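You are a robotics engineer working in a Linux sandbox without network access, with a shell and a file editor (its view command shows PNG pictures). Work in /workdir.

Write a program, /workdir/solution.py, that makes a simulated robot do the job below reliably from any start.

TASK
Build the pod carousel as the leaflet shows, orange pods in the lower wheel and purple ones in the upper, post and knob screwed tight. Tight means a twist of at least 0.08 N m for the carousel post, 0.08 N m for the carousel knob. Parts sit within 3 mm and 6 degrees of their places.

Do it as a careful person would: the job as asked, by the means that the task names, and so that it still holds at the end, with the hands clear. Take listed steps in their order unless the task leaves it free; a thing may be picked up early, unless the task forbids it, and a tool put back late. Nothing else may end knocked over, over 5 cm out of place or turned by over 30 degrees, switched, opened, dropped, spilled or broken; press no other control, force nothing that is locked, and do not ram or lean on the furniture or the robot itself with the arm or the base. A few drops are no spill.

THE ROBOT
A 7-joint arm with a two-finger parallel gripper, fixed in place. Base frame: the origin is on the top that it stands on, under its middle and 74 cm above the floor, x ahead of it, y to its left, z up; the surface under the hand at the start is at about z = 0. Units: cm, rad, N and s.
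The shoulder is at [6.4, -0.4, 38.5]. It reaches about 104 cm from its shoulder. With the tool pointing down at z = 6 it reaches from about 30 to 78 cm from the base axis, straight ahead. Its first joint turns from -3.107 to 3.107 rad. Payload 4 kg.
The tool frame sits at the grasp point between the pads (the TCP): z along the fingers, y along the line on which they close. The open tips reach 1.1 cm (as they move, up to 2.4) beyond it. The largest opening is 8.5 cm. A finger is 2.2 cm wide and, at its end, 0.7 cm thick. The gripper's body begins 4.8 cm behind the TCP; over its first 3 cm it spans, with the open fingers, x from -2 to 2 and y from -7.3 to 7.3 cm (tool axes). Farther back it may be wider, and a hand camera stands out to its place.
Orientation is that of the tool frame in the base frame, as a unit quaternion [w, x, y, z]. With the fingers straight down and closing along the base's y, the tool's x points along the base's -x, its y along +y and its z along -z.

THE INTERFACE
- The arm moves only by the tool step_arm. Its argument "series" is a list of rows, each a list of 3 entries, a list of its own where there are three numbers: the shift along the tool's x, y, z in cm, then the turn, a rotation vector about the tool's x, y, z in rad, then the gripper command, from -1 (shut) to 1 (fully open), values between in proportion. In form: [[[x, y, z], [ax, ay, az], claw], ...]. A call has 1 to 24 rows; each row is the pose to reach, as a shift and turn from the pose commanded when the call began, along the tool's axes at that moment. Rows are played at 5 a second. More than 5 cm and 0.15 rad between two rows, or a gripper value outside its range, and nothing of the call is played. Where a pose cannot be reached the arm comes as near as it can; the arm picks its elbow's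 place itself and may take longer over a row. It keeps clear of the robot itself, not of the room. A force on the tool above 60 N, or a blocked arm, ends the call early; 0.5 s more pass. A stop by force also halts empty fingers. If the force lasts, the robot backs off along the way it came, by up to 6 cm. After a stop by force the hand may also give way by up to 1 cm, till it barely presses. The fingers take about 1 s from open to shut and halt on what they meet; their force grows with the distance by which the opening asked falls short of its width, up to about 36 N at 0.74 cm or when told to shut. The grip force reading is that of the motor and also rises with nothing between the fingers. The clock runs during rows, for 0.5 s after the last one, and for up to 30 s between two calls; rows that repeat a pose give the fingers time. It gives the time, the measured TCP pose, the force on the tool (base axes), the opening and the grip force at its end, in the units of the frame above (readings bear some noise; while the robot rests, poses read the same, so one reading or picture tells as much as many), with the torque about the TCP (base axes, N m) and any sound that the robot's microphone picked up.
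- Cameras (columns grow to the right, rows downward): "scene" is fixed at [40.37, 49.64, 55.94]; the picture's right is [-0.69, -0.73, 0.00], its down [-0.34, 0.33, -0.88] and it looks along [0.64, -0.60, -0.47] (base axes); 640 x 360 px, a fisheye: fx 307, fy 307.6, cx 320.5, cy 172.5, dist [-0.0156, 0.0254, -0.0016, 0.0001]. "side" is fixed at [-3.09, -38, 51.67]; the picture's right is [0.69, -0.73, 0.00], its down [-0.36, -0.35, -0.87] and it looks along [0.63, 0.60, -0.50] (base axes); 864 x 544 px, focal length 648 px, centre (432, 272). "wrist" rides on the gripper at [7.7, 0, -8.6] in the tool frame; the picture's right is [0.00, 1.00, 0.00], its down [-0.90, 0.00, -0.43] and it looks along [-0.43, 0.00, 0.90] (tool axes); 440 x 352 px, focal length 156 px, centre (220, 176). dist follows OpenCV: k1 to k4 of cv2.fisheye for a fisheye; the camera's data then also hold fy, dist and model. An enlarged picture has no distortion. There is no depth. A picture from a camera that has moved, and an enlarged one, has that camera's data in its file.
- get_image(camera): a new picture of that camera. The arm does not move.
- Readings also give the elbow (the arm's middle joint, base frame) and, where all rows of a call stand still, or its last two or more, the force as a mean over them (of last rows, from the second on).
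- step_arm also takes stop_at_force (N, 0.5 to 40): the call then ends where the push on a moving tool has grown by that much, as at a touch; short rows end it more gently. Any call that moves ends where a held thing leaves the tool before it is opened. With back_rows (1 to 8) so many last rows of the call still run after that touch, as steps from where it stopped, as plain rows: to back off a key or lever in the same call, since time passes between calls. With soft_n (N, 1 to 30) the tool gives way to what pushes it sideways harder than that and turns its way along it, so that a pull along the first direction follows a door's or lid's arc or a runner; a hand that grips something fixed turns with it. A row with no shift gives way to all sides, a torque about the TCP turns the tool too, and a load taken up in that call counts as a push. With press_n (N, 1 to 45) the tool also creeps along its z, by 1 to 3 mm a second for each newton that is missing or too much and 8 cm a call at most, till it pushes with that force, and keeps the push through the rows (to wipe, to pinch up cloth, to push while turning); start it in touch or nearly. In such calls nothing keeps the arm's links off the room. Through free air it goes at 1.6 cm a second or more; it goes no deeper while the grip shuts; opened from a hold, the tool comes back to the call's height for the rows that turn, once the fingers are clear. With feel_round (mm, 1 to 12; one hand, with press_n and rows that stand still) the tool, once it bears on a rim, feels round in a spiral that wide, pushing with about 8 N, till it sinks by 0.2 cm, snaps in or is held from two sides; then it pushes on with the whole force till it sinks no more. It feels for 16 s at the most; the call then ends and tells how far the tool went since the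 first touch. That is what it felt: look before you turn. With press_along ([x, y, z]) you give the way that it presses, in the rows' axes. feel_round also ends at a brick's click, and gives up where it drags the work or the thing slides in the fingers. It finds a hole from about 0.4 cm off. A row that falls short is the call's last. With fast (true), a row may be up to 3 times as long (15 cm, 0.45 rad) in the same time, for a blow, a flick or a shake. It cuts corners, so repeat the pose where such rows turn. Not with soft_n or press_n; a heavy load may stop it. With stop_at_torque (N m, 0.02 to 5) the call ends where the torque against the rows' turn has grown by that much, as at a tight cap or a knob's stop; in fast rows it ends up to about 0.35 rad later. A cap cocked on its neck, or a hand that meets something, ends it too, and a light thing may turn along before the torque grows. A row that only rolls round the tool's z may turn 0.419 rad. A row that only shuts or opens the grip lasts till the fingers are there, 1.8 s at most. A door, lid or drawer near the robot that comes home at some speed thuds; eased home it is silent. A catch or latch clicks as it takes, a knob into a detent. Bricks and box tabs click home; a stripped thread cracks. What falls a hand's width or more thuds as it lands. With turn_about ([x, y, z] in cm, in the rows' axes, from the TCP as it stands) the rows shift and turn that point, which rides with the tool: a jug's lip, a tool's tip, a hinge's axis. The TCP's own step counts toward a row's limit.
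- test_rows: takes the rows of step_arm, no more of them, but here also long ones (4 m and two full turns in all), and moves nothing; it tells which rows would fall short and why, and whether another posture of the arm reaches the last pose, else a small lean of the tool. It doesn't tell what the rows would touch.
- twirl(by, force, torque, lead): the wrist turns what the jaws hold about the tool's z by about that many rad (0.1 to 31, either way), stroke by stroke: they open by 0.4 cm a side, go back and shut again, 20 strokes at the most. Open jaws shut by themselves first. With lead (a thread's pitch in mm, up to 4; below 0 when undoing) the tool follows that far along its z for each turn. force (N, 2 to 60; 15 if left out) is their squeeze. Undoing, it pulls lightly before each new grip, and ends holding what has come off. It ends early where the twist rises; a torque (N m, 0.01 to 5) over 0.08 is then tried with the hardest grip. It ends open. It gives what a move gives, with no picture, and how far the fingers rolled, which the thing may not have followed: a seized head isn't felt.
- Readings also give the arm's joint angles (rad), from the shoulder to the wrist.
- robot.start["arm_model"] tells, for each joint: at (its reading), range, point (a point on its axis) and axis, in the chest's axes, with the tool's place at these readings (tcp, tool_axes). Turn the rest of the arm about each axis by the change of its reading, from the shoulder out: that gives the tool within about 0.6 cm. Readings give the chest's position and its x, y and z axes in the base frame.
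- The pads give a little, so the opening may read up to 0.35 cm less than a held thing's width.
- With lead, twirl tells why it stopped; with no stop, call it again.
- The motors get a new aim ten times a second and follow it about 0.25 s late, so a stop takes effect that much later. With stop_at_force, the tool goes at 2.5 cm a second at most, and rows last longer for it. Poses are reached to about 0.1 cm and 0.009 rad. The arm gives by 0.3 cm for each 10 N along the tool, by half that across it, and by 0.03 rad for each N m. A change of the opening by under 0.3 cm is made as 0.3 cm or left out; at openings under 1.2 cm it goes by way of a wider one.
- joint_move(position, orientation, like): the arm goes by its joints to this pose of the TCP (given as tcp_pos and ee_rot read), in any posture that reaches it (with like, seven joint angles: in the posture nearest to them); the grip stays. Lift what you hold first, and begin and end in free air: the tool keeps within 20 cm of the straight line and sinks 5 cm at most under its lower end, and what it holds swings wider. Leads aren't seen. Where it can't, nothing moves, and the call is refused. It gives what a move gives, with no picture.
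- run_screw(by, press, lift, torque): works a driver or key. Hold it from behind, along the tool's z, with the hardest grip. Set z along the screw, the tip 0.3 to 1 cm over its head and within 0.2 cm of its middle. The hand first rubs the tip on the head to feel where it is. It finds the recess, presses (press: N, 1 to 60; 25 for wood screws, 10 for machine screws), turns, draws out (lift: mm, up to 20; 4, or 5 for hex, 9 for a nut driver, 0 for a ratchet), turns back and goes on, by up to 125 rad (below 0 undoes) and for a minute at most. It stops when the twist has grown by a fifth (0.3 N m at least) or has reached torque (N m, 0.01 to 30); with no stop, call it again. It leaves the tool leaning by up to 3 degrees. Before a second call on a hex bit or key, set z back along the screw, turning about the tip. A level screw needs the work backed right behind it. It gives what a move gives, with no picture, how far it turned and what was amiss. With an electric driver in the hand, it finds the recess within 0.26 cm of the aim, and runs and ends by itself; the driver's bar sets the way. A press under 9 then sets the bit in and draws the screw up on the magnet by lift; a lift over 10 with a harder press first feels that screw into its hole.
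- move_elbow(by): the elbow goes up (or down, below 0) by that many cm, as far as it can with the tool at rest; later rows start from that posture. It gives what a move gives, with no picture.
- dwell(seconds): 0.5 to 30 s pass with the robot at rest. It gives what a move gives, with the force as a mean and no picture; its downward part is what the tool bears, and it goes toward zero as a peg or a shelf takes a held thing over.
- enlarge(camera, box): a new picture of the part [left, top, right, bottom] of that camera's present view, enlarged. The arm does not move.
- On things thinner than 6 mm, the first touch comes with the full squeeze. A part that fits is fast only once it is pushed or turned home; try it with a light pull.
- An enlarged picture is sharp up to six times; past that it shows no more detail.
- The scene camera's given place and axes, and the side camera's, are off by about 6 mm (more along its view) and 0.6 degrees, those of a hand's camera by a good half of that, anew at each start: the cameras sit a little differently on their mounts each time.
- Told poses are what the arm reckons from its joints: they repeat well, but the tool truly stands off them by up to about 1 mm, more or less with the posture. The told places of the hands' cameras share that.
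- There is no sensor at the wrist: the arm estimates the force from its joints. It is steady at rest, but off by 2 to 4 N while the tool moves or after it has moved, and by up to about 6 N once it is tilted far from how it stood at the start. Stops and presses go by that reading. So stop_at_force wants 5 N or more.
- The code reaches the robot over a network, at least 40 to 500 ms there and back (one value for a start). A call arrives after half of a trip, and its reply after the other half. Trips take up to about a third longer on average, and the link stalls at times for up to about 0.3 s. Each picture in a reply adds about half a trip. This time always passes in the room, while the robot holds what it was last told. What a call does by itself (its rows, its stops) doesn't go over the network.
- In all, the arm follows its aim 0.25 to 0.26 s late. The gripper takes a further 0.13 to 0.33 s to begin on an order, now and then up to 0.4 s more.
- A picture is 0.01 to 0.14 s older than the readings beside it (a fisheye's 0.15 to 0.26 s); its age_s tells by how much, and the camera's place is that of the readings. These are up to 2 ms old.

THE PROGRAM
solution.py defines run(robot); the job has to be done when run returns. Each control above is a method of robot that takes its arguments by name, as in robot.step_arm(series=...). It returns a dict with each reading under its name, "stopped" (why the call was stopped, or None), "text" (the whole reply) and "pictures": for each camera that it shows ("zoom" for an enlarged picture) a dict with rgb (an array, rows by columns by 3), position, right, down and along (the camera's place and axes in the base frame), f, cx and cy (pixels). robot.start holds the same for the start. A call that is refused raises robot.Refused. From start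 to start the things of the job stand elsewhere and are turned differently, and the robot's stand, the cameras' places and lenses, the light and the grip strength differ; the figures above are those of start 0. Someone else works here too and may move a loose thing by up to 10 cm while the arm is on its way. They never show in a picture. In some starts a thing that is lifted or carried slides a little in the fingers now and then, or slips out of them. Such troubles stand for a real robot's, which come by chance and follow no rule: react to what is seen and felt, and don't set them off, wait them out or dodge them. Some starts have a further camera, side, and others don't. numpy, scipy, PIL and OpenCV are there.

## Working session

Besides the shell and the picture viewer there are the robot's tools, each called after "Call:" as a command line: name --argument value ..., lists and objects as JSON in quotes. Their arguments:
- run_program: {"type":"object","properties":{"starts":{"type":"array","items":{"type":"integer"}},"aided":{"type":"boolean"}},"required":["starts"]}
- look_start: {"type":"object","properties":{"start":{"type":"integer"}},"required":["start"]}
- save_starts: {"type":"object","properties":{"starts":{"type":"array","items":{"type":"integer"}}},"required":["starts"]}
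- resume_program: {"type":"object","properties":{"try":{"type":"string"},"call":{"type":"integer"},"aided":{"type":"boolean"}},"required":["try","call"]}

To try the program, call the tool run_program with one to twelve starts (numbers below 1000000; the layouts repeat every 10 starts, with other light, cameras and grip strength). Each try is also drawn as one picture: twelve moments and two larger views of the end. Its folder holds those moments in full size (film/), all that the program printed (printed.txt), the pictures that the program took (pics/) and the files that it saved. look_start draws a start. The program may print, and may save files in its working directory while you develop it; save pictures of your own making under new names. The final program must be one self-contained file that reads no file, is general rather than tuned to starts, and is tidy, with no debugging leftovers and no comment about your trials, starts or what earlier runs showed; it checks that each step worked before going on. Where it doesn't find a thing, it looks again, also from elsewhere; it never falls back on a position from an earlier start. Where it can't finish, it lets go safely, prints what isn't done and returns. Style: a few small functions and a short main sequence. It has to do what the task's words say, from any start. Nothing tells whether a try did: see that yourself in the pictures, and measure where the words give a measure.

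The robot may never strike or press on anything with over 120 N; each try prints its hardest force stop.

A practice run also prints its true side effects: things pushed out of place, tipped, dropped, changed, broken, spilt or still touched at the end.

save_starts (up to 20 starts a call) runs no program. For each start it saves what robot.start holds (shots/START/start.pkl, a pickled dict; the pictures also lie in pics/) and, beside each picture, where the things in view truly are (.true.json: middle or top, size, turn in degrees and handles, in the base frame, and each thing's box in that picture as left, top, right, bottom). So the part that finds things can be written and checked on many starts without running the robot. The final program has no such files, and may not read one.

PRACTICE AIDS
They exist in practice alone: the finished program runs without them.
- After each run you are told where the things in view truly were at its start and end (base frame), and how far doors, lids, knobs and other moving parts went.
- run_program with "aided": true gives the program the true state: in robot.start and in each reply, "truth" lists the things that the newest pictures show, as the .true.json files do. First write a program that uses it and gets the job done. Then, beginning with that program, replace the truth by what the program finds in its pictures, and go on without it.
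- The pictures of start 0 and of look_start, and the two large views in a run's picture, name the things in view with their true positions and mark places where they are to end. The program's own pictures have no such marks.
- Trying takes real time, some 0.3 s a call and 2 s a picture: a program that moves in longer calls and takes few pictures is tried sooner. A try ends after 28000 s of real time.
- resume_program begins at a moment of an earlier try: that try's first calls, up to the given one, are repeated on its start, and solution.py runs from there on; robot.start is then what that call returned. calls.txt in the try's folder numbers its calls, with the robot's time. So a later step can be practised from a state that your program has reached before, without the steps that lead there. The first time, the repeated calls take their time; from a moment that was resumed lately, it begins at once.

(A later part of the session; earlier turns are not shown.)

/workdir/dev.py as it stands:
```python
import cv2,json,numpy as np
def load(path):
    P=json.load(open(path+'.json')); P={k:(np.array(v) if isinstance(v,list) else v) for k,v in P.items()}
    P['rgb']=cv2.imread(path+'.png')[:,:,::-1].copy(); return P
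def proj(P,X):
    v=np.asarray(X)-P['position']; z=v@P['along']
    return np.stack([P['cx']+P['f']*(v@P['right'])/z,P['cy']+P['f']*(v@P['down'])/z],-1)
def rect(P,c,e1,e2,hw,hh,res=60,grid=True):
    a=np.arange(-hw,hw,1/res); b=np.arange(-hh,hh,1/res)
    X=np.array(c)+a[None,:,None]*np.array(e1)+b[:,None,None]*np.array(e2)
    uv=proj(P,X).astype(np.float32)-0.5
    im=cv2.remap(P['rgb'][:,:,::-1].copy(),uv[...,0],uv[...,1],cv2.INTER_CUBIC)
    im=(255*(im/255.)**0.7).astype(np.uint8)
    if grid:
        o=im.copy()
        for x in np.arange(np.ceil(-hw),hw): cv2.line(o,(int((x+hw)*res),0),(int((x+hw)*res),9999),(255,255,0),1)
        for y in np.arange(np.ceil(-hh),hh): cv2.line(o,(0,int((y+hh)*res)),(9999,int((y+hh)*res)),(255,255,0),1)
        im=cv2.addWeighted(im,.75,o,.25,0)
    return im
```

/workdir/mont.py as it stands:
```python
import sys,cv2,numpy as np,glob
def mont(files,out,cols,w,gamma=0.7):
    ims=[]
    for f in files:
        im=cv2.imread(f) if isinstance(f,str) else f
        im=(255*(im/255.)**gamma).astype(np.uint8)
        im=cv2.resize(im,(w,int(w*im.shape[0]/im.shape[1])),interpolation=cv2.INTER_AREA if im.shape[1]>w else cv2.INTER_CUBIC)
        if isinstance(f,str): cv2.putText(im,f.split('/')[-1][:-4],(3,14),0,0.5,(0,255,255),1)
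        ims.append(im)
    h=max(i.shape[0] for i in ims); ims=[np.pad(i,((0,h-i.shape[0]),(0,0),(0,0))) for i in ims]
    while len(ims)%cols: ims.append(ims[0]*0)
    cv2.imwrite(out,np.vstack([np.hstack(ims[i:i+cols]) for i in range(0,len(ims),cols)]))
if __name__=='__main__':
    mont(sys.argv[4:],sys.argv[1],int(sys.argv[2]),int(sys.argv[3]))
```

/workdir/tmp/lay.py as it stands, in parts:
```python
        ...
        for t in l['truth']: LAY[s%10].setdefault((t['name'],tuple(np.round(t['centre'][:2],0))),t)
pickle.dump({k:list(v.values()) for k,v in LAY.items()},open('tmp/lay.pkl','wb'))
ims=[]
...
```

View /workdir/tmp/m.png

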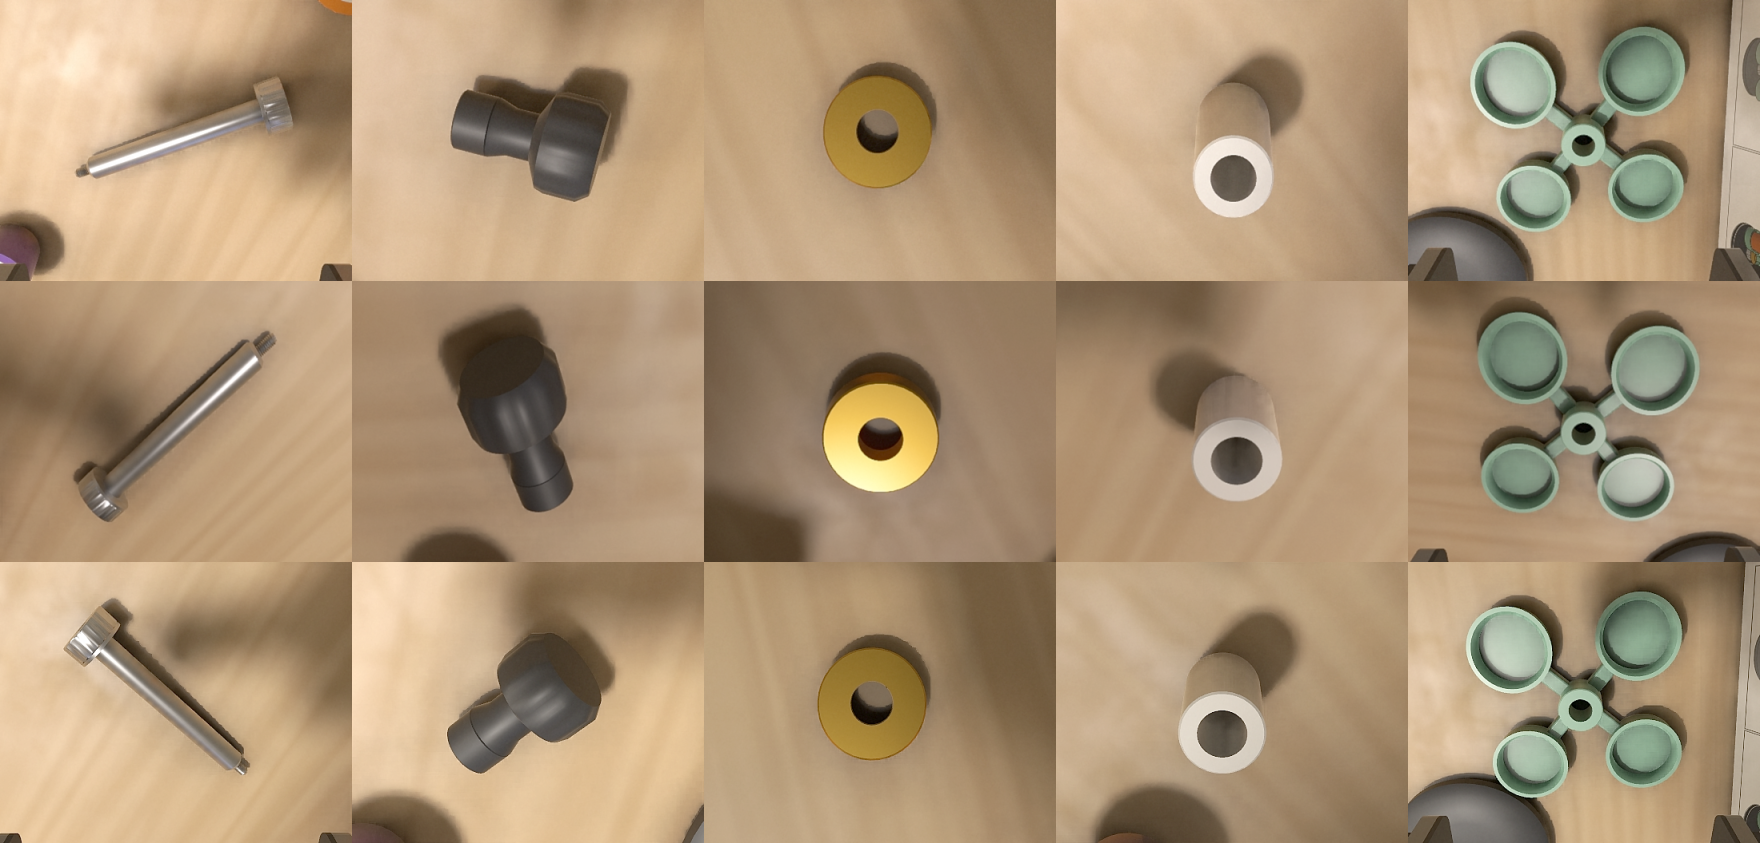

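View /workdir/tmp/a.png

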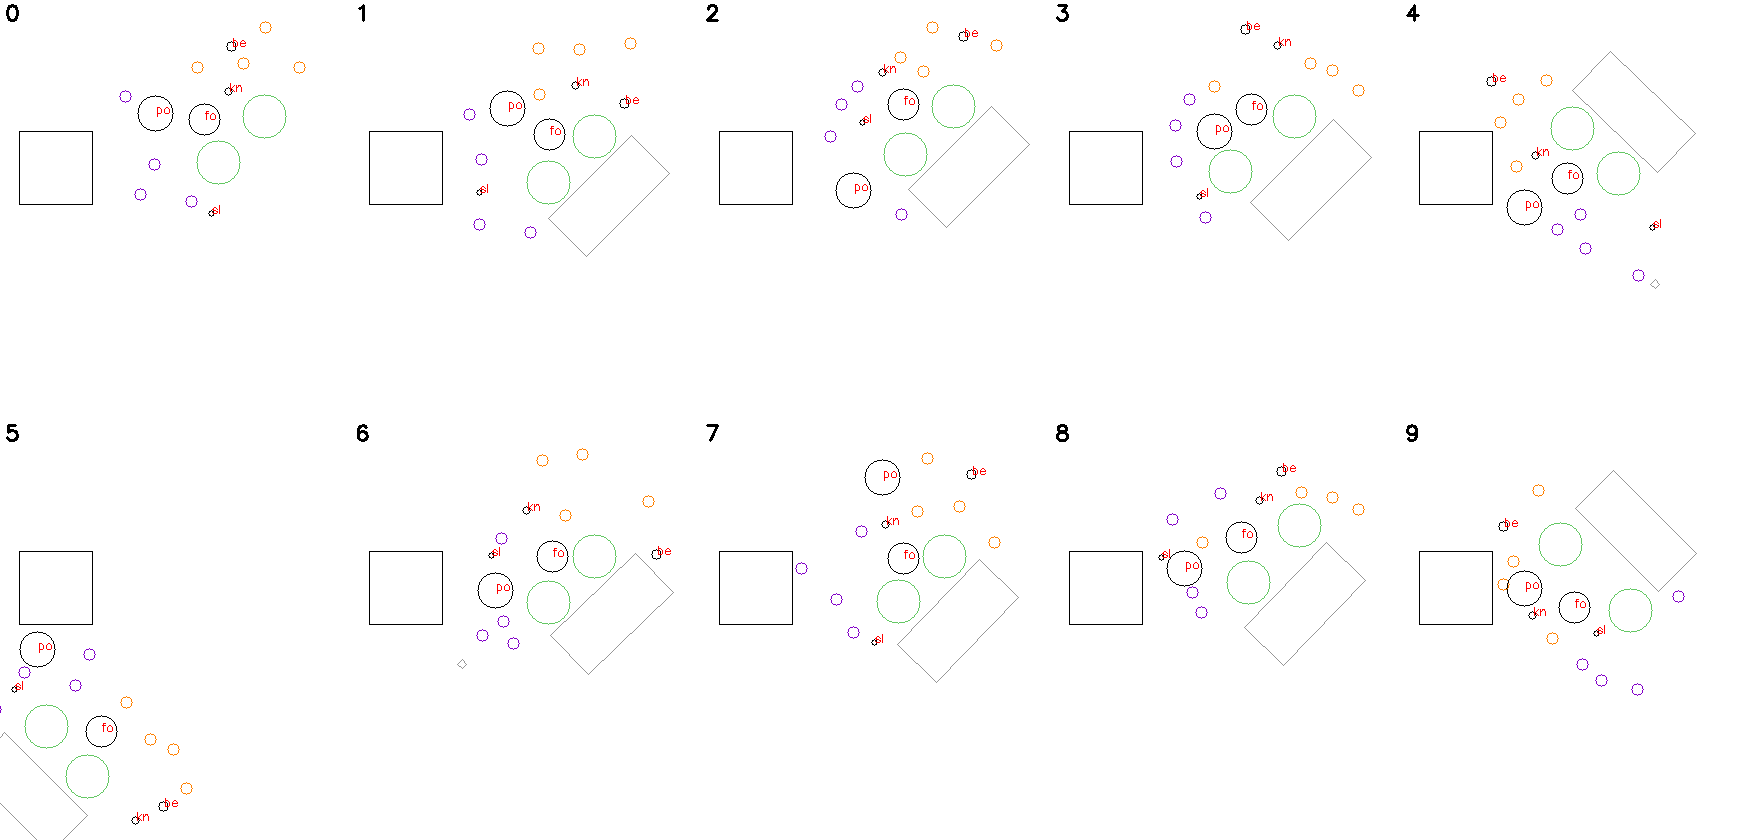

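```bash
cd /workdir && python3 -c "
import pickle,numpy as np,cv2
from mont import mont
from dev import *
L=pickle.load(open('runs/008_start29/log.pkl','rb'))
print({k:v for k,v in L[13]['pic'].items() if k!='rgb'}); print(L[13]['p'],L[13]['R'])
S=pickle.load(open('shots/3/start.pkl','rb')); print({k:v for k,v in S.items() if k not in('pictures','text','truth')})
ims=[]
for s in (29,27,24):
  L=pickle.load(open(f'runs/008_start{s}/log.pkl','rb'))
  c=[]
  for l in L[1:11]:
    uv=proj(l['pic'],np.array([13,0,5.])); c.append(np.abs(uv-[220,176]).max() if (np.array([13,0,5.])-l['pic']['position'])@l['pic']['along']>0 else 1e9)
  for k in np.argsort(c)[:2]:
    P=L[1+k]['pic']; im=cv2.resize(P['rgb'][:,:,::-1],None,fx=1.5,fy=1.5)
    for z,col in ((10,(0,255,0)),):
      for x in (5,10,15):
        for y in range(-15,16,5):
          u=(proj(P,np.array([x,y,z*1.]))*1.5).astype(int); cv2.circle(im,tuple(u),2,col,-1); cv2.putText(im,f'{x},{y}',tuple(u),0,.35,col)
    ims.append(im)
mont(ims,'tmp/m.png',3,600)
"
```

```text
{'position': array([46.13, -4.83, 32.69]), 'right': array([ 0.4894, -0.8721, -0.0018]), 'down': array([-0.8681, -0.4874,  0.0945]), 'along': array([-0.0833, -0.0447, -0.9955]), 'f': 740.9, 'cx': 220.5, 'cy': 144.4, 'age_s': 0.04}
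[42.43 -6.89 21.98] [[ 8.19291209e-01  4.87380428e-01  3.02030185e-01]
 [ 4.57476845e-01 -8.73189619e-01  1.68091718e-01]
 [ 3.45654236e-01  4.55749793e-04 -9.38361839e-01]]
{'stopped': None, 'time': 0.0, 'tcp_pos': [30.54, 36.9, 31.33], 'ee_rot': [0.0, 0.0, 1.0, 0.0], 'contact_force': [0.0, 0.0, 0.0], 'torque': [0.0, 0.0, 0.0], 'opening': 8.53, 'finger_force': 0.1, 'joint angles': [0.902, 0.41, -0.112, 1.655, 0.051, 1.079, 2.114], 'elbow': [16.8, 12.8, 77.11], 'chest position': [-0.01, 0.02, 38.49], 'chest axes': [[1.0, 0.0, 0.0], [0.0, 1.0, 0.0], [0.0, 0.0, 1.0]], 'arm_model': {'at': [0.90181, 0.4105, -0.11222, 1.65475, 0.05061, 1.07896, 2.1129], 'range': [[-3.05433, 3.05433], [-2.19911, 2.19911], [-3.05433, 3.05433], [0.03491, 2.53073], [-3.05433, 3.05433], [-2.04204, 2.04204], [-3.05433, 3.05433]], 'point': [[6.0, 0.0, -12.83], [6.42, -0.33, 0.0], [12.13, 5.86, 19.29], [16.8, 12.78, 38.61], [25.74, 28.87, 28.8], [30.54, 36.87, 23.8], [30.53, 36.89, 7.06]], 'axis': [[0.0, 0.0, 1.0], [-0.7844, 0.6202, 0.0], [-0.2475, -0.313, -0.9169], [-0.8432, 0.5358, 0.0447], [-0.4549, -0.7552, 0.4721], [-0.8566, 0.516, 0.0001], [0.0, -0.0002, 1.0]], 'slides': [False, False, False, False, False, False, False], 'tcp': [30.53, 36.89, -7.15], 'tool_axes': [[-1.0, 0.0, 0.0], [0.0, 1.0, 0.0002], [0.0, 0.0002, -1.0]]}}
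```

View /workdir/tmp/m.png

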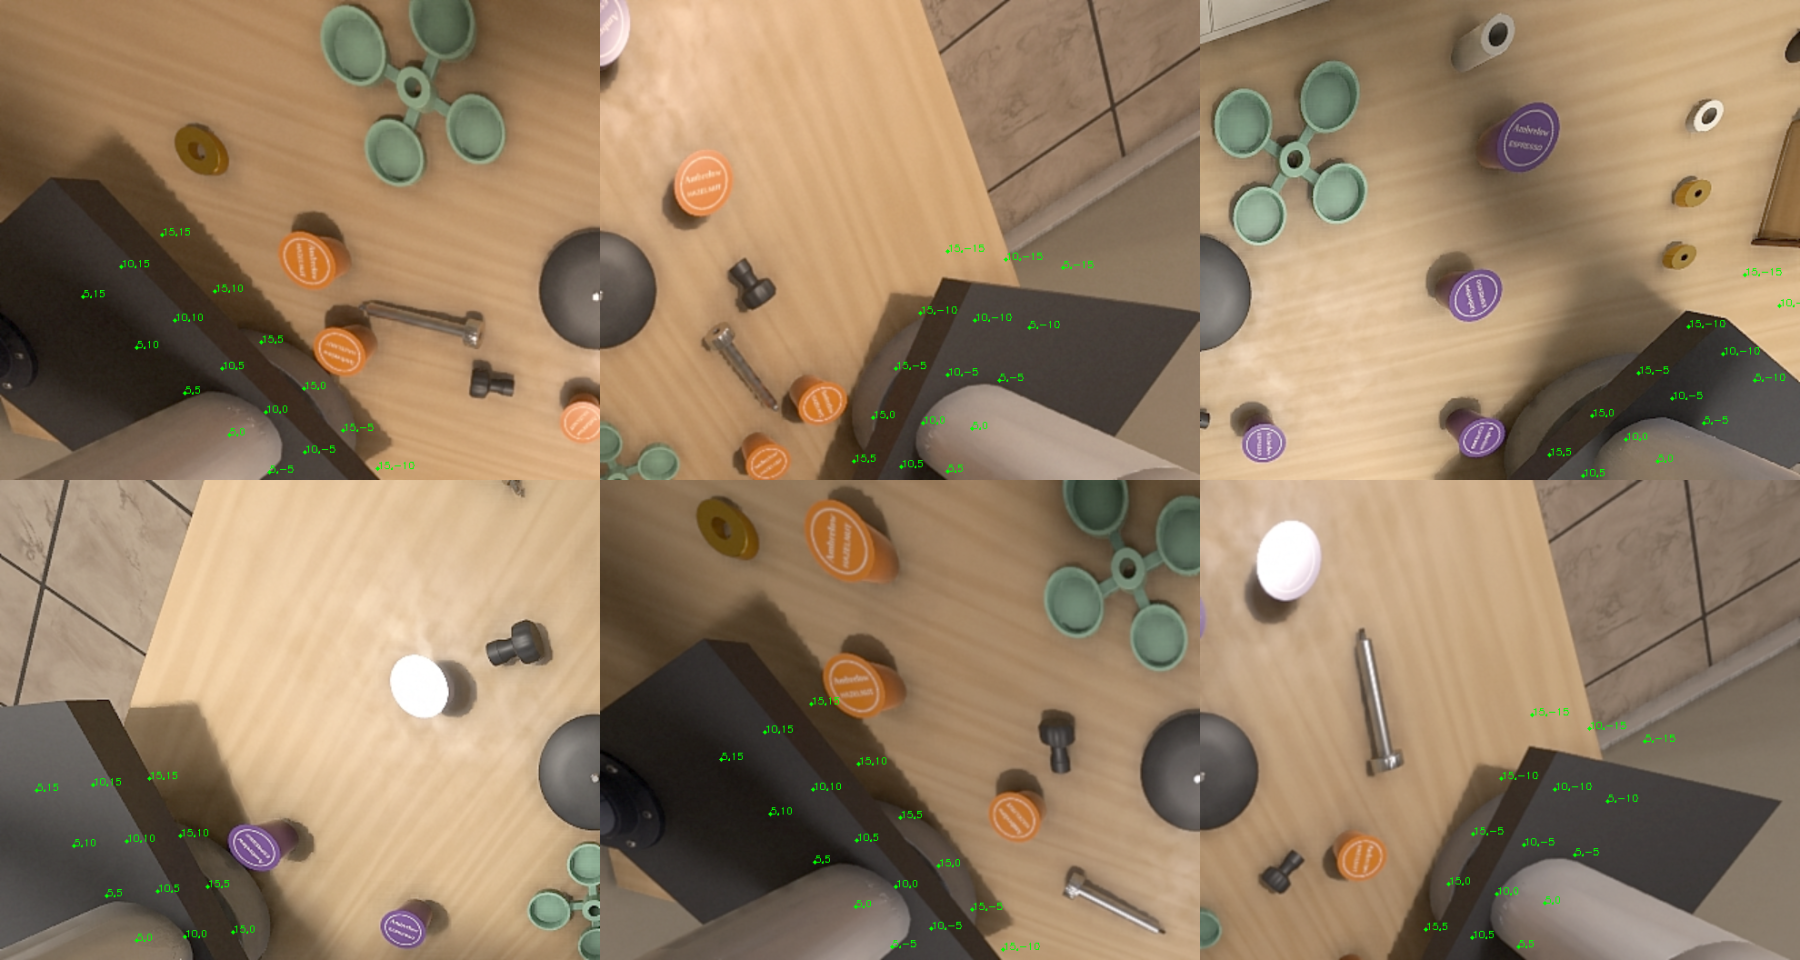

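```bash
cd /workdir && python3 -c "
import pickle,numpy as np
from dev import *
Ps=[]
for s in (29,27,24):
  L=pickle.load(open(f'runs/008_start{s}/log.pkl','rb'))
  c=[]
  for l in L[1:11]:
    uv=proj(l['pic'],np.array([13,0,5.])); c.append(np.abs(uv-[220,176]).max() if (np.array([13,0,5.])-l['pic']['position'])@l['pic']['along']>0 else 1e9)
  Ps+=[L[1+k]['pic'] for k in np.argsort(c)[:2]]
def tri(obs):
  A=np.zeros((3,3));b=np.zeros(3)
  for k,(x,y) in obs:
    P=Ps[k]; u=(x%600)*440/600; v=(y%480)*440/600
    d=P['along']+P['right']*(u-P['cx'])/P['f']+P['down']*(v-P['cy'])/P['f']; d/=np.linalg.norm(d); M=np.eye(3)-np.outer(d,d); A+=M; b+=M@P['position']
  return np.linalg.solve(A,b).round(1)
print(tri([(0,(50,178)),(3,(67,700)),(4,(705,640))]),tri([(0,(97,180)),(3,(110,700)),(4,(748,643))]))
print(tri([(1,(972,282)),(2,(1725,319)),(5,(1558,751))]),tri([(1,(943,279)),(2,(1688,311)),(5,(1530,746))]))
print(tri([(1,(1198,315)),(5,(1781,801))]))
for k,(x,y) in ((1,(853,415)),(2,(1505,465)),(5,(1431,890)),(3,(270,930)),(4,(975,900))):
    P=Ps[k]; u=(x%600)*440/600; v=(y%480)*440/600
    d=P['along']+P['right']*(u-P['cx'])/P['f']+P['down']*(v-P['cy'])/P['f']; X=P['position']-d*P['position'][2]/d[2]; print(X.round(1),np.hypot(*X[:2]))
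"
```

```text
[11.3 21.5  9.9] [11.6 21.4  6.9]
[  9.7 -13.    7.5] [ 10.1 -12.9   4.6]
[ -8.1 -12.9  10.8]
[9.9 4.  0. ] 10.647794050678584
[ 7.5  9.3 -0. ] 11.910646051631364
[9.6 4.2 0. ] 10.458185244620534
[ 9.3 -5.1  0. ] 10.630404521726183
[ 8.5 -6.3  0. ] 10.536143513946445
```

```bash
mkdir -p /workdir/src && cd /workdir && cat > src/a_geom.py <<'E'
"""Builds the pod carousel, finding its parts with the wrist camera. Lengths are in cm, angles in rad."""
from dataclasses import dataclass
from functools import lru_cache
from itertools import product

import cv2
import numpy as np
from numpy.linalg import inv, norm
from scipy.ndimage import binary_fill_holes
from scipy.optimize import least_squares
from scipy.spatial.transform import Rotation

X, Y, Z = np.eye(3)
DEG = np.pi / 180


class GiveUp(Exception):
    """The job cannot go on."""


# ---------------------------------------------------------------- poses (4 x 4 matrices, also in stacks)

def shift(v):
    v = np.asarray(v, float)
    pose = np.tile(np.eye(4), v.shape[:-1] + (1, 1))
    pose[..., :3, 3] = v
    return pose


def turn(axis, angle=1.0):
    v = np.asarray(angle, float)[..., None] * axis
    pose = shift(0 * v)
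    pose[..., :3, :3] = Rotation.from_rotvec(v.reshape(-1, 3)).as_matrix().reshape(v.shape + (3,))
    return pose


def up(height):
    return shift(np.asarray(height, float)[..., None] * Z)


def carry(pose, points):
    return np.asarray(points) @ pose[..., :3, :3].swapaxes(-1, -2) + pose[..., None, :3, 3]


def place_of(pose):
    return pose[..., :3, 3]


def rotvec(pose):
    return Rotation.from_matrix(pose[:3, :3]).as_rotvec()


def heading(v):
    return np.arctan2(v[..., 1], v[..., 0])


def circle(count):
    angle = np.arange(count) * 2 * np.pi / count
    return np.stack([np.cos(angle), np.sin(angle), 0 * angle], 1)


# ---------------------------------------------------------------- the parts

class Shape:
    """A part made of turned bodies, each given by its section as (radius, height) corners, anticlockwise.

    rests: the tilts at which it can lie. grip: (height of the hold, width there, height the fingers must stay above).
    """

    def __init__(self, name, colour, section, rests=(0,), grip=None, painted=(), cup=None):
        self.name, self.colour, self.rests, self.grip = name, colour, rests, grip
        bodies = [(np.zeros(3), section)] + [(at, cup) for at in (CUPS if cup else ())]
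        self.height = max(z for _, z in section)
        self.cones = np.array([[*at[:2], *a, *b] for at, s in bodies for a, b in zip(s, s[1:] + s[:1]) if a[0] + b[0]])
        rims = [self.rim(at, *corners) for at, s in bodies for corners in zip(s[-1:] + s, s, s[1:] + s[:1]) if corners[1][0]]
        rims += [self.rim(np.zeros(3), (r + 1, z), (r, z), (r - 1, z), True) for r, z in painted]
        self.rims = [np.concatenate(column) for column in zip(*rims)]
        self.pieces = [np.vstack([[x, y, 0] + r * circle(20) + z * Z for r, z in ((r0, z0), (r1, z1))])
                       for x, y, r0, z0, r1, z1 in self.cones if z1 > z0]
        self.pieces += [box((0, 3), (-0.5, 0.5), (0, 0.8)) @ turn(Z, k * 90 * DEG)[:3, :3] for k in range(4 if cup else 0)]
        self.hull = np.vstack(self.pieces)

    @staticmethod
    def rim(at, before, corner, after, painted=False):
        """Points round a corner of the section, their tangents, the normals on both sides and whether it is sharp."""
        ring = circle(max(16, int(30 * corner[0])))
        sides = [np.subtract(b, a) / norm(np.subtract(b, a)) for a, b in ((before, corner), (corner, after))]
        sharp = np.full(len(ring), painted or sides[0] @ sides[1] < 0.8)
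        return (at + corner[0] * ring + corner[1] * Z, np.cross(Z, ring), *(dz * ring - dr * Z for dr, dz in sides), sharp)

    def outline(self, eye):
        """Points and tangents of the edges that face an eye, all in the part's frame."""
        points, tangents, first, second, sharp = self.rims
        front = [((eye - points) * normal).sum(1) > 0 for normal in (first, second)]
        shown = (front[0] != front[1]) | (sharp & front[0])
        points, tangents = [points[shown]], [tangents[shown]]
        for x, y, r0, z0, r1, z1 in self.cones:
            v = eye - [x, y, z0]
            cosine = ((z1 - z0) * r0 + (r1 - r0) * v[2]) / ((z1 - z0) * norm(v[:2]) + 1e-9)
            if z1 > z0 and abs(cosine) < 1:
                count = int(np.ceil(np.hypot(r1 - r0, z1 - z0) / 0.2))
                for angle in heading(v) + np.arccos(cosine) * np.array([-1, 1]):
                    out = np.cos(angle) * X + np.sin(angle) * Y
                    side = (r1 - r0) * out + (z1 - z0) * Z
                    points.append([x, y, z0] + r0 * out + np.outer((np.arange(count) + 0.5) / count, side))
                    tangents.append(np.tile(side / norm(side), (count, 1)))
        return np.vstack(points), np.vstack(tangents)

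    def hides(self, points, eye):
        """Which of the points the part hides from an eye, all in the part's frame."""
        x, y, r0, z0, r1, z1 = self.cones.T[:, None]
        way = (eye - points) / norm(eye - points, axis=1, keepdims=True)
        px, py, pz, dx, dy, dz = (column[:, None] for column in (*points.T, *way.T))
        px, py, pz, dr, dh = px - x, py - y, pz - z0, r1 - r0, z1 - z0 + 1e-4
        radius, growth = r0 - 0.02 * np.sign(z1 - z0) + pz * dr / dh, dz * dr / dh
        a, b, c = dx * dx + dy * dy - growth ** 2, px * dx + py * dy - radius * growth, px * px + py * py - radius ** 2
        with np.errstate(invalid='ignore', divide='ignore'):
            far = (np.sqrt(b * b - a * c) * np.array([-1, 1])[:, None, None] - b) / a
            along = (pz + far * dz) / dh
            return ((far > 0.1) & (along > 0) & (along < 1)).any((0, 2))


def box(*spans):
    return np.array(list(product(*spans)), float)


def tube(radius, height):
    return [(0.75, 0), (radius, 0), (radius, height), (0.75, height)]


def pod(name, colour):
    section = [(0, 0), (1.8, 0), (2.15, 4.25), (2.4, 4.25), (2.4, 4.4), (0, 4.4)]
    return Shape(name, colour, section, (0, 82, 180), (3.9, 4.8, 0), [(1.95, 4.4)])


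CUPS = 5.5 * circle(4)
FOOT = Shape('foot', 'black', [(0, 0), (5.8, 0), (6, 0.3), (6, 1), (1.6, 1.85), (0.4, 1.85), (0.4, 2.8), (0, 2.8)])
POST = Shape('post', 'grey', [(0, 0), (1.5, 0), (1.5, 1.5), (0.7, 1.5), (0.7, 11.9), (0.5, 12.1), (0.3, 12.1),
                              (0.3, 13.1), (0, 13.1)], (0, 94), (6, 1.4, 0))
BEARING = Shape('bearing', 'brass', tube(1.9, 1.2), (0,), (0.6, 3.8, 0))
WHEEL = Shape('wheel', 'green', tube(1.4, 2.4), (0,), (1.8, 2.8, 0.8),
              cup=[(0, 0), (2.58, 0), (2.58, 1.7), (2.28, 1.7), (2.1, 0.3), (0, 0.3)])
SLEEVE = Shape('sleeve', 'grey', tube(1.3, 4.4), (0, 90), (3.0, 2.6, 0))
KNOB = Shape('knob', 'black', [(0, 0), (1, 0), (1, 1.2), (0.8, 2.0), (0.9, 2.8), (1.7, 3.2), (1.7, 4.4), (1.4, 4.8), (0, 4.8)],
             (0, 78, 180), (3.8, 3.4, 0))
ORANGE, PURPLE = pod('orange pod', 'orange'), pod('purple pod', 'purple')
SHAPES = [FOOT, POST, BEARING, WHEEL, SLEEVE, KNOB, ORANGE, PURPLE]


@dataclass(eq=False)
class Thing:
    shape: Shape
    pose: np.ndarray

    def point(self, height):
        return carry(self.pose, [height * Z])[0]

    @property
    def middle(self):
        return self.point(self.shape.height / 2)

    @property
    def pieces(self):
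        return [carry(self.pose, piece) for piece in self.shape.pieces]

    def hides(self, points, eye):
        back = inv(self.pose)
        return self.shape.hides(carry(back, points), carry(back, [eye])[0])


def resting(shape, tilt, yaw, xy, ground):
    """The part lying on the table, its middle over xy."""
    pose = turn(Z, yaw) @ turn(Y, tilt * DEG) @ up(-shape.height / 2)
    return Thing(shape, shift([*xy[:2], ground - carry(pose, shape.hull)[:, 2].min()]) @ pose)


# ---------------------------------------------------------------- the hand

LENS = shift([7.7, 0, -8.6]) @ turn(Y, -25.58 * DEG) @ turn(Z, 90 * DEG)
FOCAL, WIDE, HIGH = 156, 440, 352


def tip(opening):
    """How far the finger tips reach beyond the TCP."""
    return np.sqrt(5.75 ** 2 - (opening / 2 - 0.55) ** 2) - 3.3


def hand_boxes(opening):
    """The fingers, their links and the palm as spans along the tool's axes."""
    h, t = opening / 2, tip(opening)
    finger = [((-1.1, 1.1), (h, h + 0.7), (t - 3.75, t)), ((-0.8, 0.8), (h + 0.7, h + 1.35), (t - 3.75, t - 0.7)),
              ((-1.4, 1.4), (h, h + 3.2), (t - 5.5, t - 3.4)), ((-1.9, 1.9), (0, 6.3 + opening / 8.5), (-9, t - 5))]
    return [(x, (side * y[0], side * y[1]), z) for side in (-1, 1) for x, y, z in finger] + [((-1.9, 1.9), (-3.7, 3.7), (-9.3, -4.8))]
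E
cat > src/b_see.py <<'E'


# ---------------------------------------------------------------- pictures

class View:
    """A wrist picture with its camera's pose, as logarithms of brightness, red over green and green over blue."""

    def __init__(self, picture, tool, opening, mount=np.eye(4)):
        self.told = shift(picture['position'])
        self.told[:3, :3] = np.transpose([picture['right'], picture['down'], picture['along']])
        self.focal, self.centre = picture['f'], np.array([picture['cx'], picture['cy']]) - 0.5
        self.tool, self.opening, self.camera = tool, opening, self.told @ mount
        logs = np.log(cv2.GaussianBlur(picture['rgb'].astype(np.float32), (0, 0), 0.7) + 4)
        self.image = np.dstack([logs.mean(2), logs[..., 0] - logs[..., 1], logs[..., 1] - logs[..., 2]])
        self.size = self.image.shape[:2]
        self.slopes = {}

    @property
    def eye(self):
        return place_of(self.camera)

    def project(self, points):
        v = carry(inv(self.camera), points)
        return self.centre + self.focal * v[..., :2] / np.maximum(v[..., 2:], 0.3)

    def on_level(self, pixel, z):
        ray = self.camera[:3, :3] @ [*(pixel - self.centre), self.focal]
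        return self.eye + ray * (z - self.eye[2]) / min(ray[2], -1e-3)

    def inside(self, pixels, margin=2):
        return ((pixels > margin) & (pixels < np.array(self.size[::-1]) - 1 - margin)).all(-1)

    def paint(self, pieces, grow=0):
        """The pixels that these convex pieces cover."""
        mask = np.zeros(self.size, np.uint8)
        for piece in pieces:
            corners = np.clip(self.project(piece), -3000, 3000) * 16
            cv2.fillConvexPoly(mask, cv2.convexHull(corners.astype(np.int32)), 1, cv2.LINE_8, 4)
        return widen(mask, grow)

    def hand_mask(self):
        return self.paint([carry(self.tool, box(*spans)) for spans in hand_boxes(self.opening)], 0.045 * self.focal)

    def behind_hand(self, points):
        back = inv(self.tool)
        start, eye = carry(back, points)[:, None, :, None], carry(back, [self.eye])[0][:, None]
        with np.errstate(invalid='ignore', divide='ignore'):
            cuts = (np.array(hand_boxes(self.opening)) - start) / (eye - start)
        return (np.maximum(cuts.min(3).max(2), 0) < cuts.max(3).min(2)).any(1)

    def edge(self, pixels, normals, blur):
        """From 0 to 1: how plain a step in colour lies across the normals at these pixels."""
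        if blur not in self.slopes:
            smooth = cv2.GaussianBlur(self.image * np.float32([1, 2.5, 2]), (0, 0), blur)
            self.slopes[blur] = [cv2.Sobel(smooth, -1, k, 1 - k, scale=(blur + 0.5) / 3.2) for k in (1, 0)]
        pixels = pixels.astype(np.float32)
        across = sum(cv2.remap(slope, pixels, None, cv2.INTER_LINEAR) * normals[:, k, None].astype(np.float32)
                     for k, slope in enumerate(self.slopes[blur]))
        step = np.sqrt(np.einsum('ijk,ijk->ij', across, across))
        return step / (step + 0.25)


def widen(mask, pixels):
    size = 2 * int(round(pixels)) + 1
    return cv2.dilate(mask.astype(np.uint8), cv2.getStructuringElement(cv2.MORPH_ELLIPSE, (size, size))) > 0


def visible_edges(view, things, others=()):
    """The things' edge points that the view shows, their normals in the picture, and their share of all edge points."""
    points, ahead = [], []
    for thing in things:
        at, tangent = thing.shape.outline(carry(inv(thing.pose), [view.eye])[0])
        points.append(carry(thing.pose, at))
        ahead.append(carry(thing.pose, at + 0.01 * tangent))
    some = slice(None, None, sum(map(len, points)) // 500 + 1)
    points, ahead = np.vstack(points)[some], np.vstack(ahead)[some]
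    own = ~np.any([thing.hides(points, view.eye) for thing in things], 0)
    points, ahead = points[own], ahead[own]
    pixels = view.project(points)
    shown = view.inside(pixels) & ~view.behind_hand(points)
    for other in others:
        shown &= ~other.hides(points, view.eye)
    way = (view.project(ahead) - pixels)[shown]
    return points[shown], way[:, ::-1] * [1, -1] / (norm(way, axis=1, keepdims=True) + 1e-12), shown.mean()


def fit(view, things, slack, others=(), axes=np.eye(4)):
    """Moves the things, as one body, onto the view's edges. Returns the share of their edges that then match.

    slack: how far they may be off, as three shifts and three turns along the axes.
    """
    random = np.random.default_rng(0)
    slack = np.array(slack, float)
    spread = np.diag(slack)
    for _ in range(5):
        points, normals, _ = visible_edges(view, things, others)
        if len(points) < 20:
            return 0.0
        frame = shift(things[0].middle - place_of(axes)) @ axes
        pixels = view.project(points)
        nudges = frame @ shift(np.eye(6, 3) * 1e-4) @ turn(np.eye(6, 3, -3) * 1e-4) @ inv(frame)
        motion = (view.project(carry(nudges, points)) - pixels) / 1e-4
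        best = np.zeros(6)
        for _ in range(3):
            tries = best + random.standard_normal((200, 6)) @ spread
            moves = np.tensordot(tries, motion, 1)
            reach = (moves * normals).sum(2).std(0).mean()
            blur = 2.0 ** np.clip(np.round(np.log2(reach / 2 + 1e-6)), 0, 3)
            elite = tries[np.argsort(-view.edge(pixels + moves, normals, blur).mean(1))[:30]]
            best = elite.mean(0)
            spread = np.linalg.cholesky(0.8 * np.cov(elite.T) + 0.2 * spread.T @ spread + 1e-14 * np.eye(6)).T
        for thing in things:
            thing.pose = frame @ shift(best[:3]) @ turn(best[3:]) @ inv(frame) @ thing.pose
    points, normals, _ = visible_edges(view, things, others)
    if len(points) < 20:
        return 0.0
    gap = max(2.0, 0.09 * view.focal / norm(things[0].middle - view.eye))
    before, at, after = view.edge(view.project(points) + np.multiply.outer([-gap, 0, gap], normals), normals, 1.0)
    return float(np.mean((at > 0.2) & (at > before) & (at > after)))
E
cat > dv.py <<'E'
import glob,pickle,sys,time,os
exec(''.join(open(f).read() for f in sorted(glob.glob('/workdir/src/[a-y]_*.py'))))
from mont import mont
np.set_printoptions(precision=3,suppress=True,linewidth=170)
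def mkview(e,mount=np.eye(4)):
    T=shift(e['p']); T[:3,:3]=e['R']; v=View(e['pic'],T,e['opening'],mount); v.rgb=e['pic']['rgb']; v.truth=e['truth']; v.tag=e['tag']; return v
def overlay(v,things,others=(),k=2,crop=False,col=(0,0,255)):
    im=cv2.resize(v.rgb[:,:,::-1],None,fx=k,fy=k,interpolation=cv2.INTER_CUBIC); U=[]
    for t in things:
        P,n,_=visible_edges(v,[t],[o for o in list(things)+list(others) if o is not t]); u=(v.project(P)+.5)*k-.5; U.append(u)
        for x in u: cv2.circle(im,tuple((x*16).astype(int)),14,col,-1,cv2.LINE_AA,4)
    if crop:
        U=np.vstack(U); c=(U.max(0)+U.min(0))/2; h=int((U.max(0)-U.min(0)).max()/2+15); im=cv2.getRectSubPix(im,(2*h,2*h),tuple(c))
    return im
NAMES={'carousel foot':FOOT,'carousel post':POST,'brass bearing':BEARING,'pod wheel':WHEEL,'spacer sleeve':SLEEVE,'carousel knob':KNOB,'hazelnut coffee pod':ORANGE,'espresso coffee pod':PURPLE}
def logs(s): return pickle.load(open(f'/workdir/runs/008_start{s}/log.pkl','rb'))
STARTS=(21,22,24,25,26,27,29)
E
cat > tmp/t1.py <<'E'
exec(open('dv.py').read())
ims=[]
for s in (21,24):
    V=[mkview(e) for e in logs(s)]
    print(np.round(inv(V[3].tool)@V[3].told-LENS,3).ravel())
    for v in V[11:16]:
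        c=[t for t in v.truth if 'foot' in t['name']][0]['centre']
        f=resting(FOOT,0,0,c,0); t0=time.time(); sc=fit(v,[f],[.5,.5,.3,0,0,0]); print(place_of(f.pose)-[*c[:2],0],sc,time.time()-t0)
        if s==21: ims.append(overlay(v,[f],crop=True))
mont(ims[1:5],'tmp/m.png',2,700)
E
python3 tmp/t1.py
```

```text
[-0.001 -0.001  0.003 -0.036 -0.    -0.001 -0.001 -0.002  0.     0.003  0.002  0.043  0.     0.     0.     0.   ]
[ 0.145 -0.087 -0.799] 0.935361216730038 0.13737916946411133
[ 0.189 -0.21  -0.705] 0.9358490566037736 0.14620471000671387
[ 0.133  0.052 -0.759] 0.8551401869158879 0.14169883728027344
[-0.078  0.059 -0.675] 0.8625954198473282 0.18838834762573242
[ 0.057 -0.111 -0.755] 0.9255813953488372 0.12528371810913086
[-0.001 -0.     0.001  0.006  0.    -0.003  0.003  0.025 -0.003  0.001  0.     0.032  0.     0.     0.     0.   ]
[-0.044 -0.186  0.153] 0.8631178707224335 0.1218101978302002
[-0.005 -0.238  0.293] 0.821969696969697 0.11901140213012695
[-0.331 -0.169  0.124] 0.8177570093457944 0.10059714317321777
[-0.266  0.105  0.245] 0.8901515151515151 0.12124419212341309
[0.102 0.172 0.166] 0.9069767441860465 0.09156250953674316
```

View /workdir/tmp/m.png

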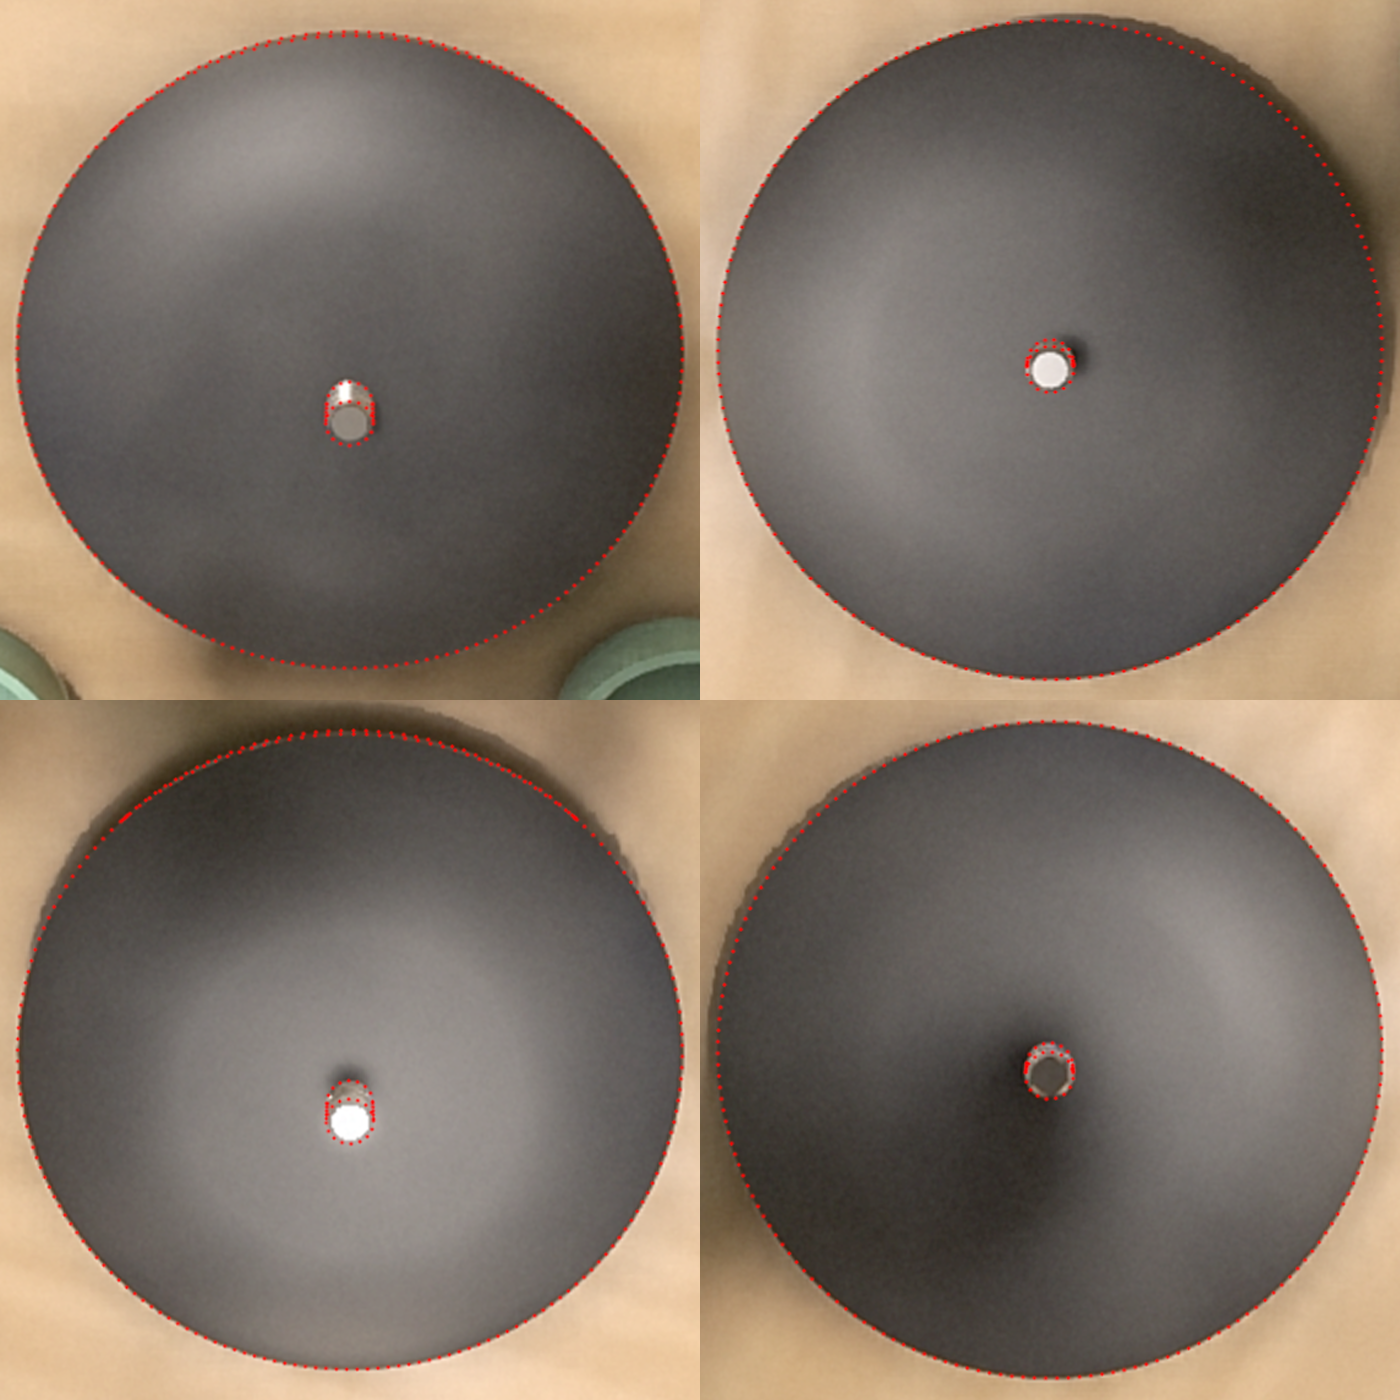

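```bash
cd /workdir && cat > tmp/t2.py <<'E'
exec(open('dv.py').read())
print(set(t['foot_top_z'][0] for l in pickle.load(open('tmp/lay.pkl','rb')).values() for t in l if 'foot' in t['name']))
def pose6(v): return shift(v[:3])@turn(v[3:6])
M={}
for s in STARTS:
    V=[mkview(e) for e in logs(s)]
    c=np.array([t for v in V for t in v.truth if 'foot' in t['name']][0]['centre'])
    obs=[]
    for v in V[1:]:
        for t in v.truth:
            sh=NAMES.get(t['name'])
            if sh in (FOOT,ORANGE,PURPLE,BEARING) and (sh is FOOT or v.tag in('L','R','bearing')):
                f=resting(sh,0,0,t['centre'],0)
                if visible_edges(v,[f])[2]<0.95: continue
                fit(v,[f],[.4,.4,.3,0,0,0]); sc=fit(v,[f],[.1,.1,.2,0,0,0])
                if sc>.6: obs.append((v,(t['name'],tuple(t['centre'])),carry(inv(v.told),[f.point(1 if sh is FOOT else sh.height)])[0],1 if sh is FOOT else sh.height))
    keys=list(set(o[1] for o in obs))
    for mode in ('foot','all'):
        O=[o for o in obs if mode=='all' or o[0].tag=='foot']
        def res(x,raw=False):
            r=[]
            for v,k,q,h in O:
                i=keys.index(k); p=carry(inv(v.told@pose6(x)),[[*x[7+2*i:9+2*i],x[6]+h]])[0]; d=p-q; u=q/norm(q)
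                al=d@u; r.append([*(d-al*u)[:2],al] if raw else [*((d-al*u)[:2]/(0.02+norm(q)*.0005)),al/(norm(q)*(.003 if 'foot' in k[0] else .02))])
            return np.array(r) if raw else np.r_[np.ravel(r),x[:3]/.5,x[3:6]/.008,x[6]/.3,(x[7:]-x0[7:])/5]
        x0=np.r_[np.zeros(7),np.ravel([k[1][:2] for k in keys])]
        x=least_squares(res,x0,loss='soft_l1').x; r=res(x,True)
        i=[j for j,k in enumerate(keys) if 'foot' in k[0]][0]
        print(s,mode,len(O),x[:3],x[3:6]/DEG,'z',x[6].round(2),'foot',(x-x0)[7+2*i:9+2*i],'rms',np.sqrt((r**2).mean(0)))
    print('   ',np.round(r[[o[0].tag=='foot' for o in O]],2).tolist(),np.abs(x-x0)[7:].max().round(2))
    M[s]=(pose6(x),x[6])
pickle.dump(M,open('tmp/mounts.pkl','wb'))
E
python3 tmp/t2.py
```

```text
{0.0}
21 foot 5 [ 0.055  0.019 -0.741] [-0.287 -0.086  0.125] z 0.01 foot [ 0.069 -0.043] rms [0.006 0.005 0.045]
21 all 12 [ 0.001 -0.022 -0.694] [-0.337  0.035 -0.134] z -0.04 foot [ 0.076 -0.053] rms [0.014 0.009 0.934]
    [[0.01, -0.01, -0.1], [0.02, 0.0, -0.01], [-0.01, 0.02, -0.01], [0.03, -0.01, 0.02], [-0.02, 0.01, -0.01]] 0.28
22 foot 5 [ 0.134 -0.137 -0.517] [ 0.179 -0.32   0.518] z -0.03 foot [-0.017  0.001] rms [0.012 0.002 0.075]
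22 all 11 [ 0.169 -0.565 -0.306] [-0.653 -0.402  0.128] z -0.25 foot [-0.027 -0.041] rms [0.063 0.111 0.982]
    [[0.07, -0.35, -0.26], [-0.01, 0.0, -0.06], [0.0, -0.02, 0.01], [0.07, -0.01, 0.01], [-0.02, 0.0, 0.05]] 0.4
24 foot 5 [-0.081 -0.413  0.138] [-0.25   0.206 -0.091] z -0.01 foot [-0.095 -0.054] rms [0.009 0.006 0.053]
24 all 15 [ 0.031 -0.383  0.12 ] [-0.187 -0.079  0.349] z 0.02 foot [-0.094 -0.047] rms [0.03  0.026 0.851]
    [[0.02, 0.03, -0.11], [-0.02, 0.0, 0.03], [0.05, 0.01, -0.04], [-0.03, 0.0, -0.02], [0.04, -0.0, 0.01]] 0.45
25 foot 5 [ 0.435  0.067 -0.283] [-0.124 -0.224  0.082] z -0.03 foot [-0.01   0.043] rms [0.006 0.002 0.066]
25 all 10 [ 0.43   0.064 -0.284] [-0.13  -0.215  0.085] z -0.03 foot [-0.01   0.042] rms [0.005 0.001 1.009]
    [[-0.01, 0.0, -0.14], [0.01, -0.0, 0.0], [-0.01, 0.0, -0.03], [0.01, -0.0, 0.04], [-0.01, 0.0, 0.01]] 0.26
26 foot 5 [ 0.258  0.086 -0.84 ] [ 0.123  0.009 -0.112] z -0.08 foot [-0.007 -0.07 ] rms [0.01  0.009 0.047]
26 all 9 [ 0.192  0.122 -0.907] [ 0.157  0.153 -0.212] z -0.02 foot [-0.005 -0.066] rms [0.031 0.015 1.366]
    [[-0.03, 0.02, -0.08], [0.01, -0.01, -0.01], [-0.01, -0.03, 0.01], [0.02, 0.01, 0.05], [-0.01, 0.0, 0.01]] 0.07
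27 foot 5 [ 0.088 -0.121 -0.539] [0.138 0.393 0.154] z -0.05 foot [0.02  0.006] rms [0.008 0.007 0.038]
27 all 11 [ 0.084 -0.176 -0.622] [-0.042  0.409  0.071] z 0.01 foot [0.024 0.004] rms [0.019 0.028 1.446]
    [[0.01, -0.05, -0.06], [-0.01, 0.01, -0.01], [-0.0, -0.05, 0.03], [0.01, 0.0, 0.06], [-0.01, -0.01, 0.03]] 0.1
29 foot 5 [-0.008 -0.173  0.014] [-0.049  0.239  0.1  ] z -0.02 foot [-0.158 -0.   ] rms [0.009 0.009 0.052]
29 all 11 [ 0.005 -0.101 -0.044] [0.073 0.189 0.313] z 0.06 foot [-0.152  0.006] rms [0.02  0.024 1.273]
    [[-0.01, 0.07, -0.11], [-0.01, 0.0, 0.01], [0.01, -0.02, -0.03], [-0.0, 0.0, -0.01], [0.02, 0.01, -0.02]] 0.23
```

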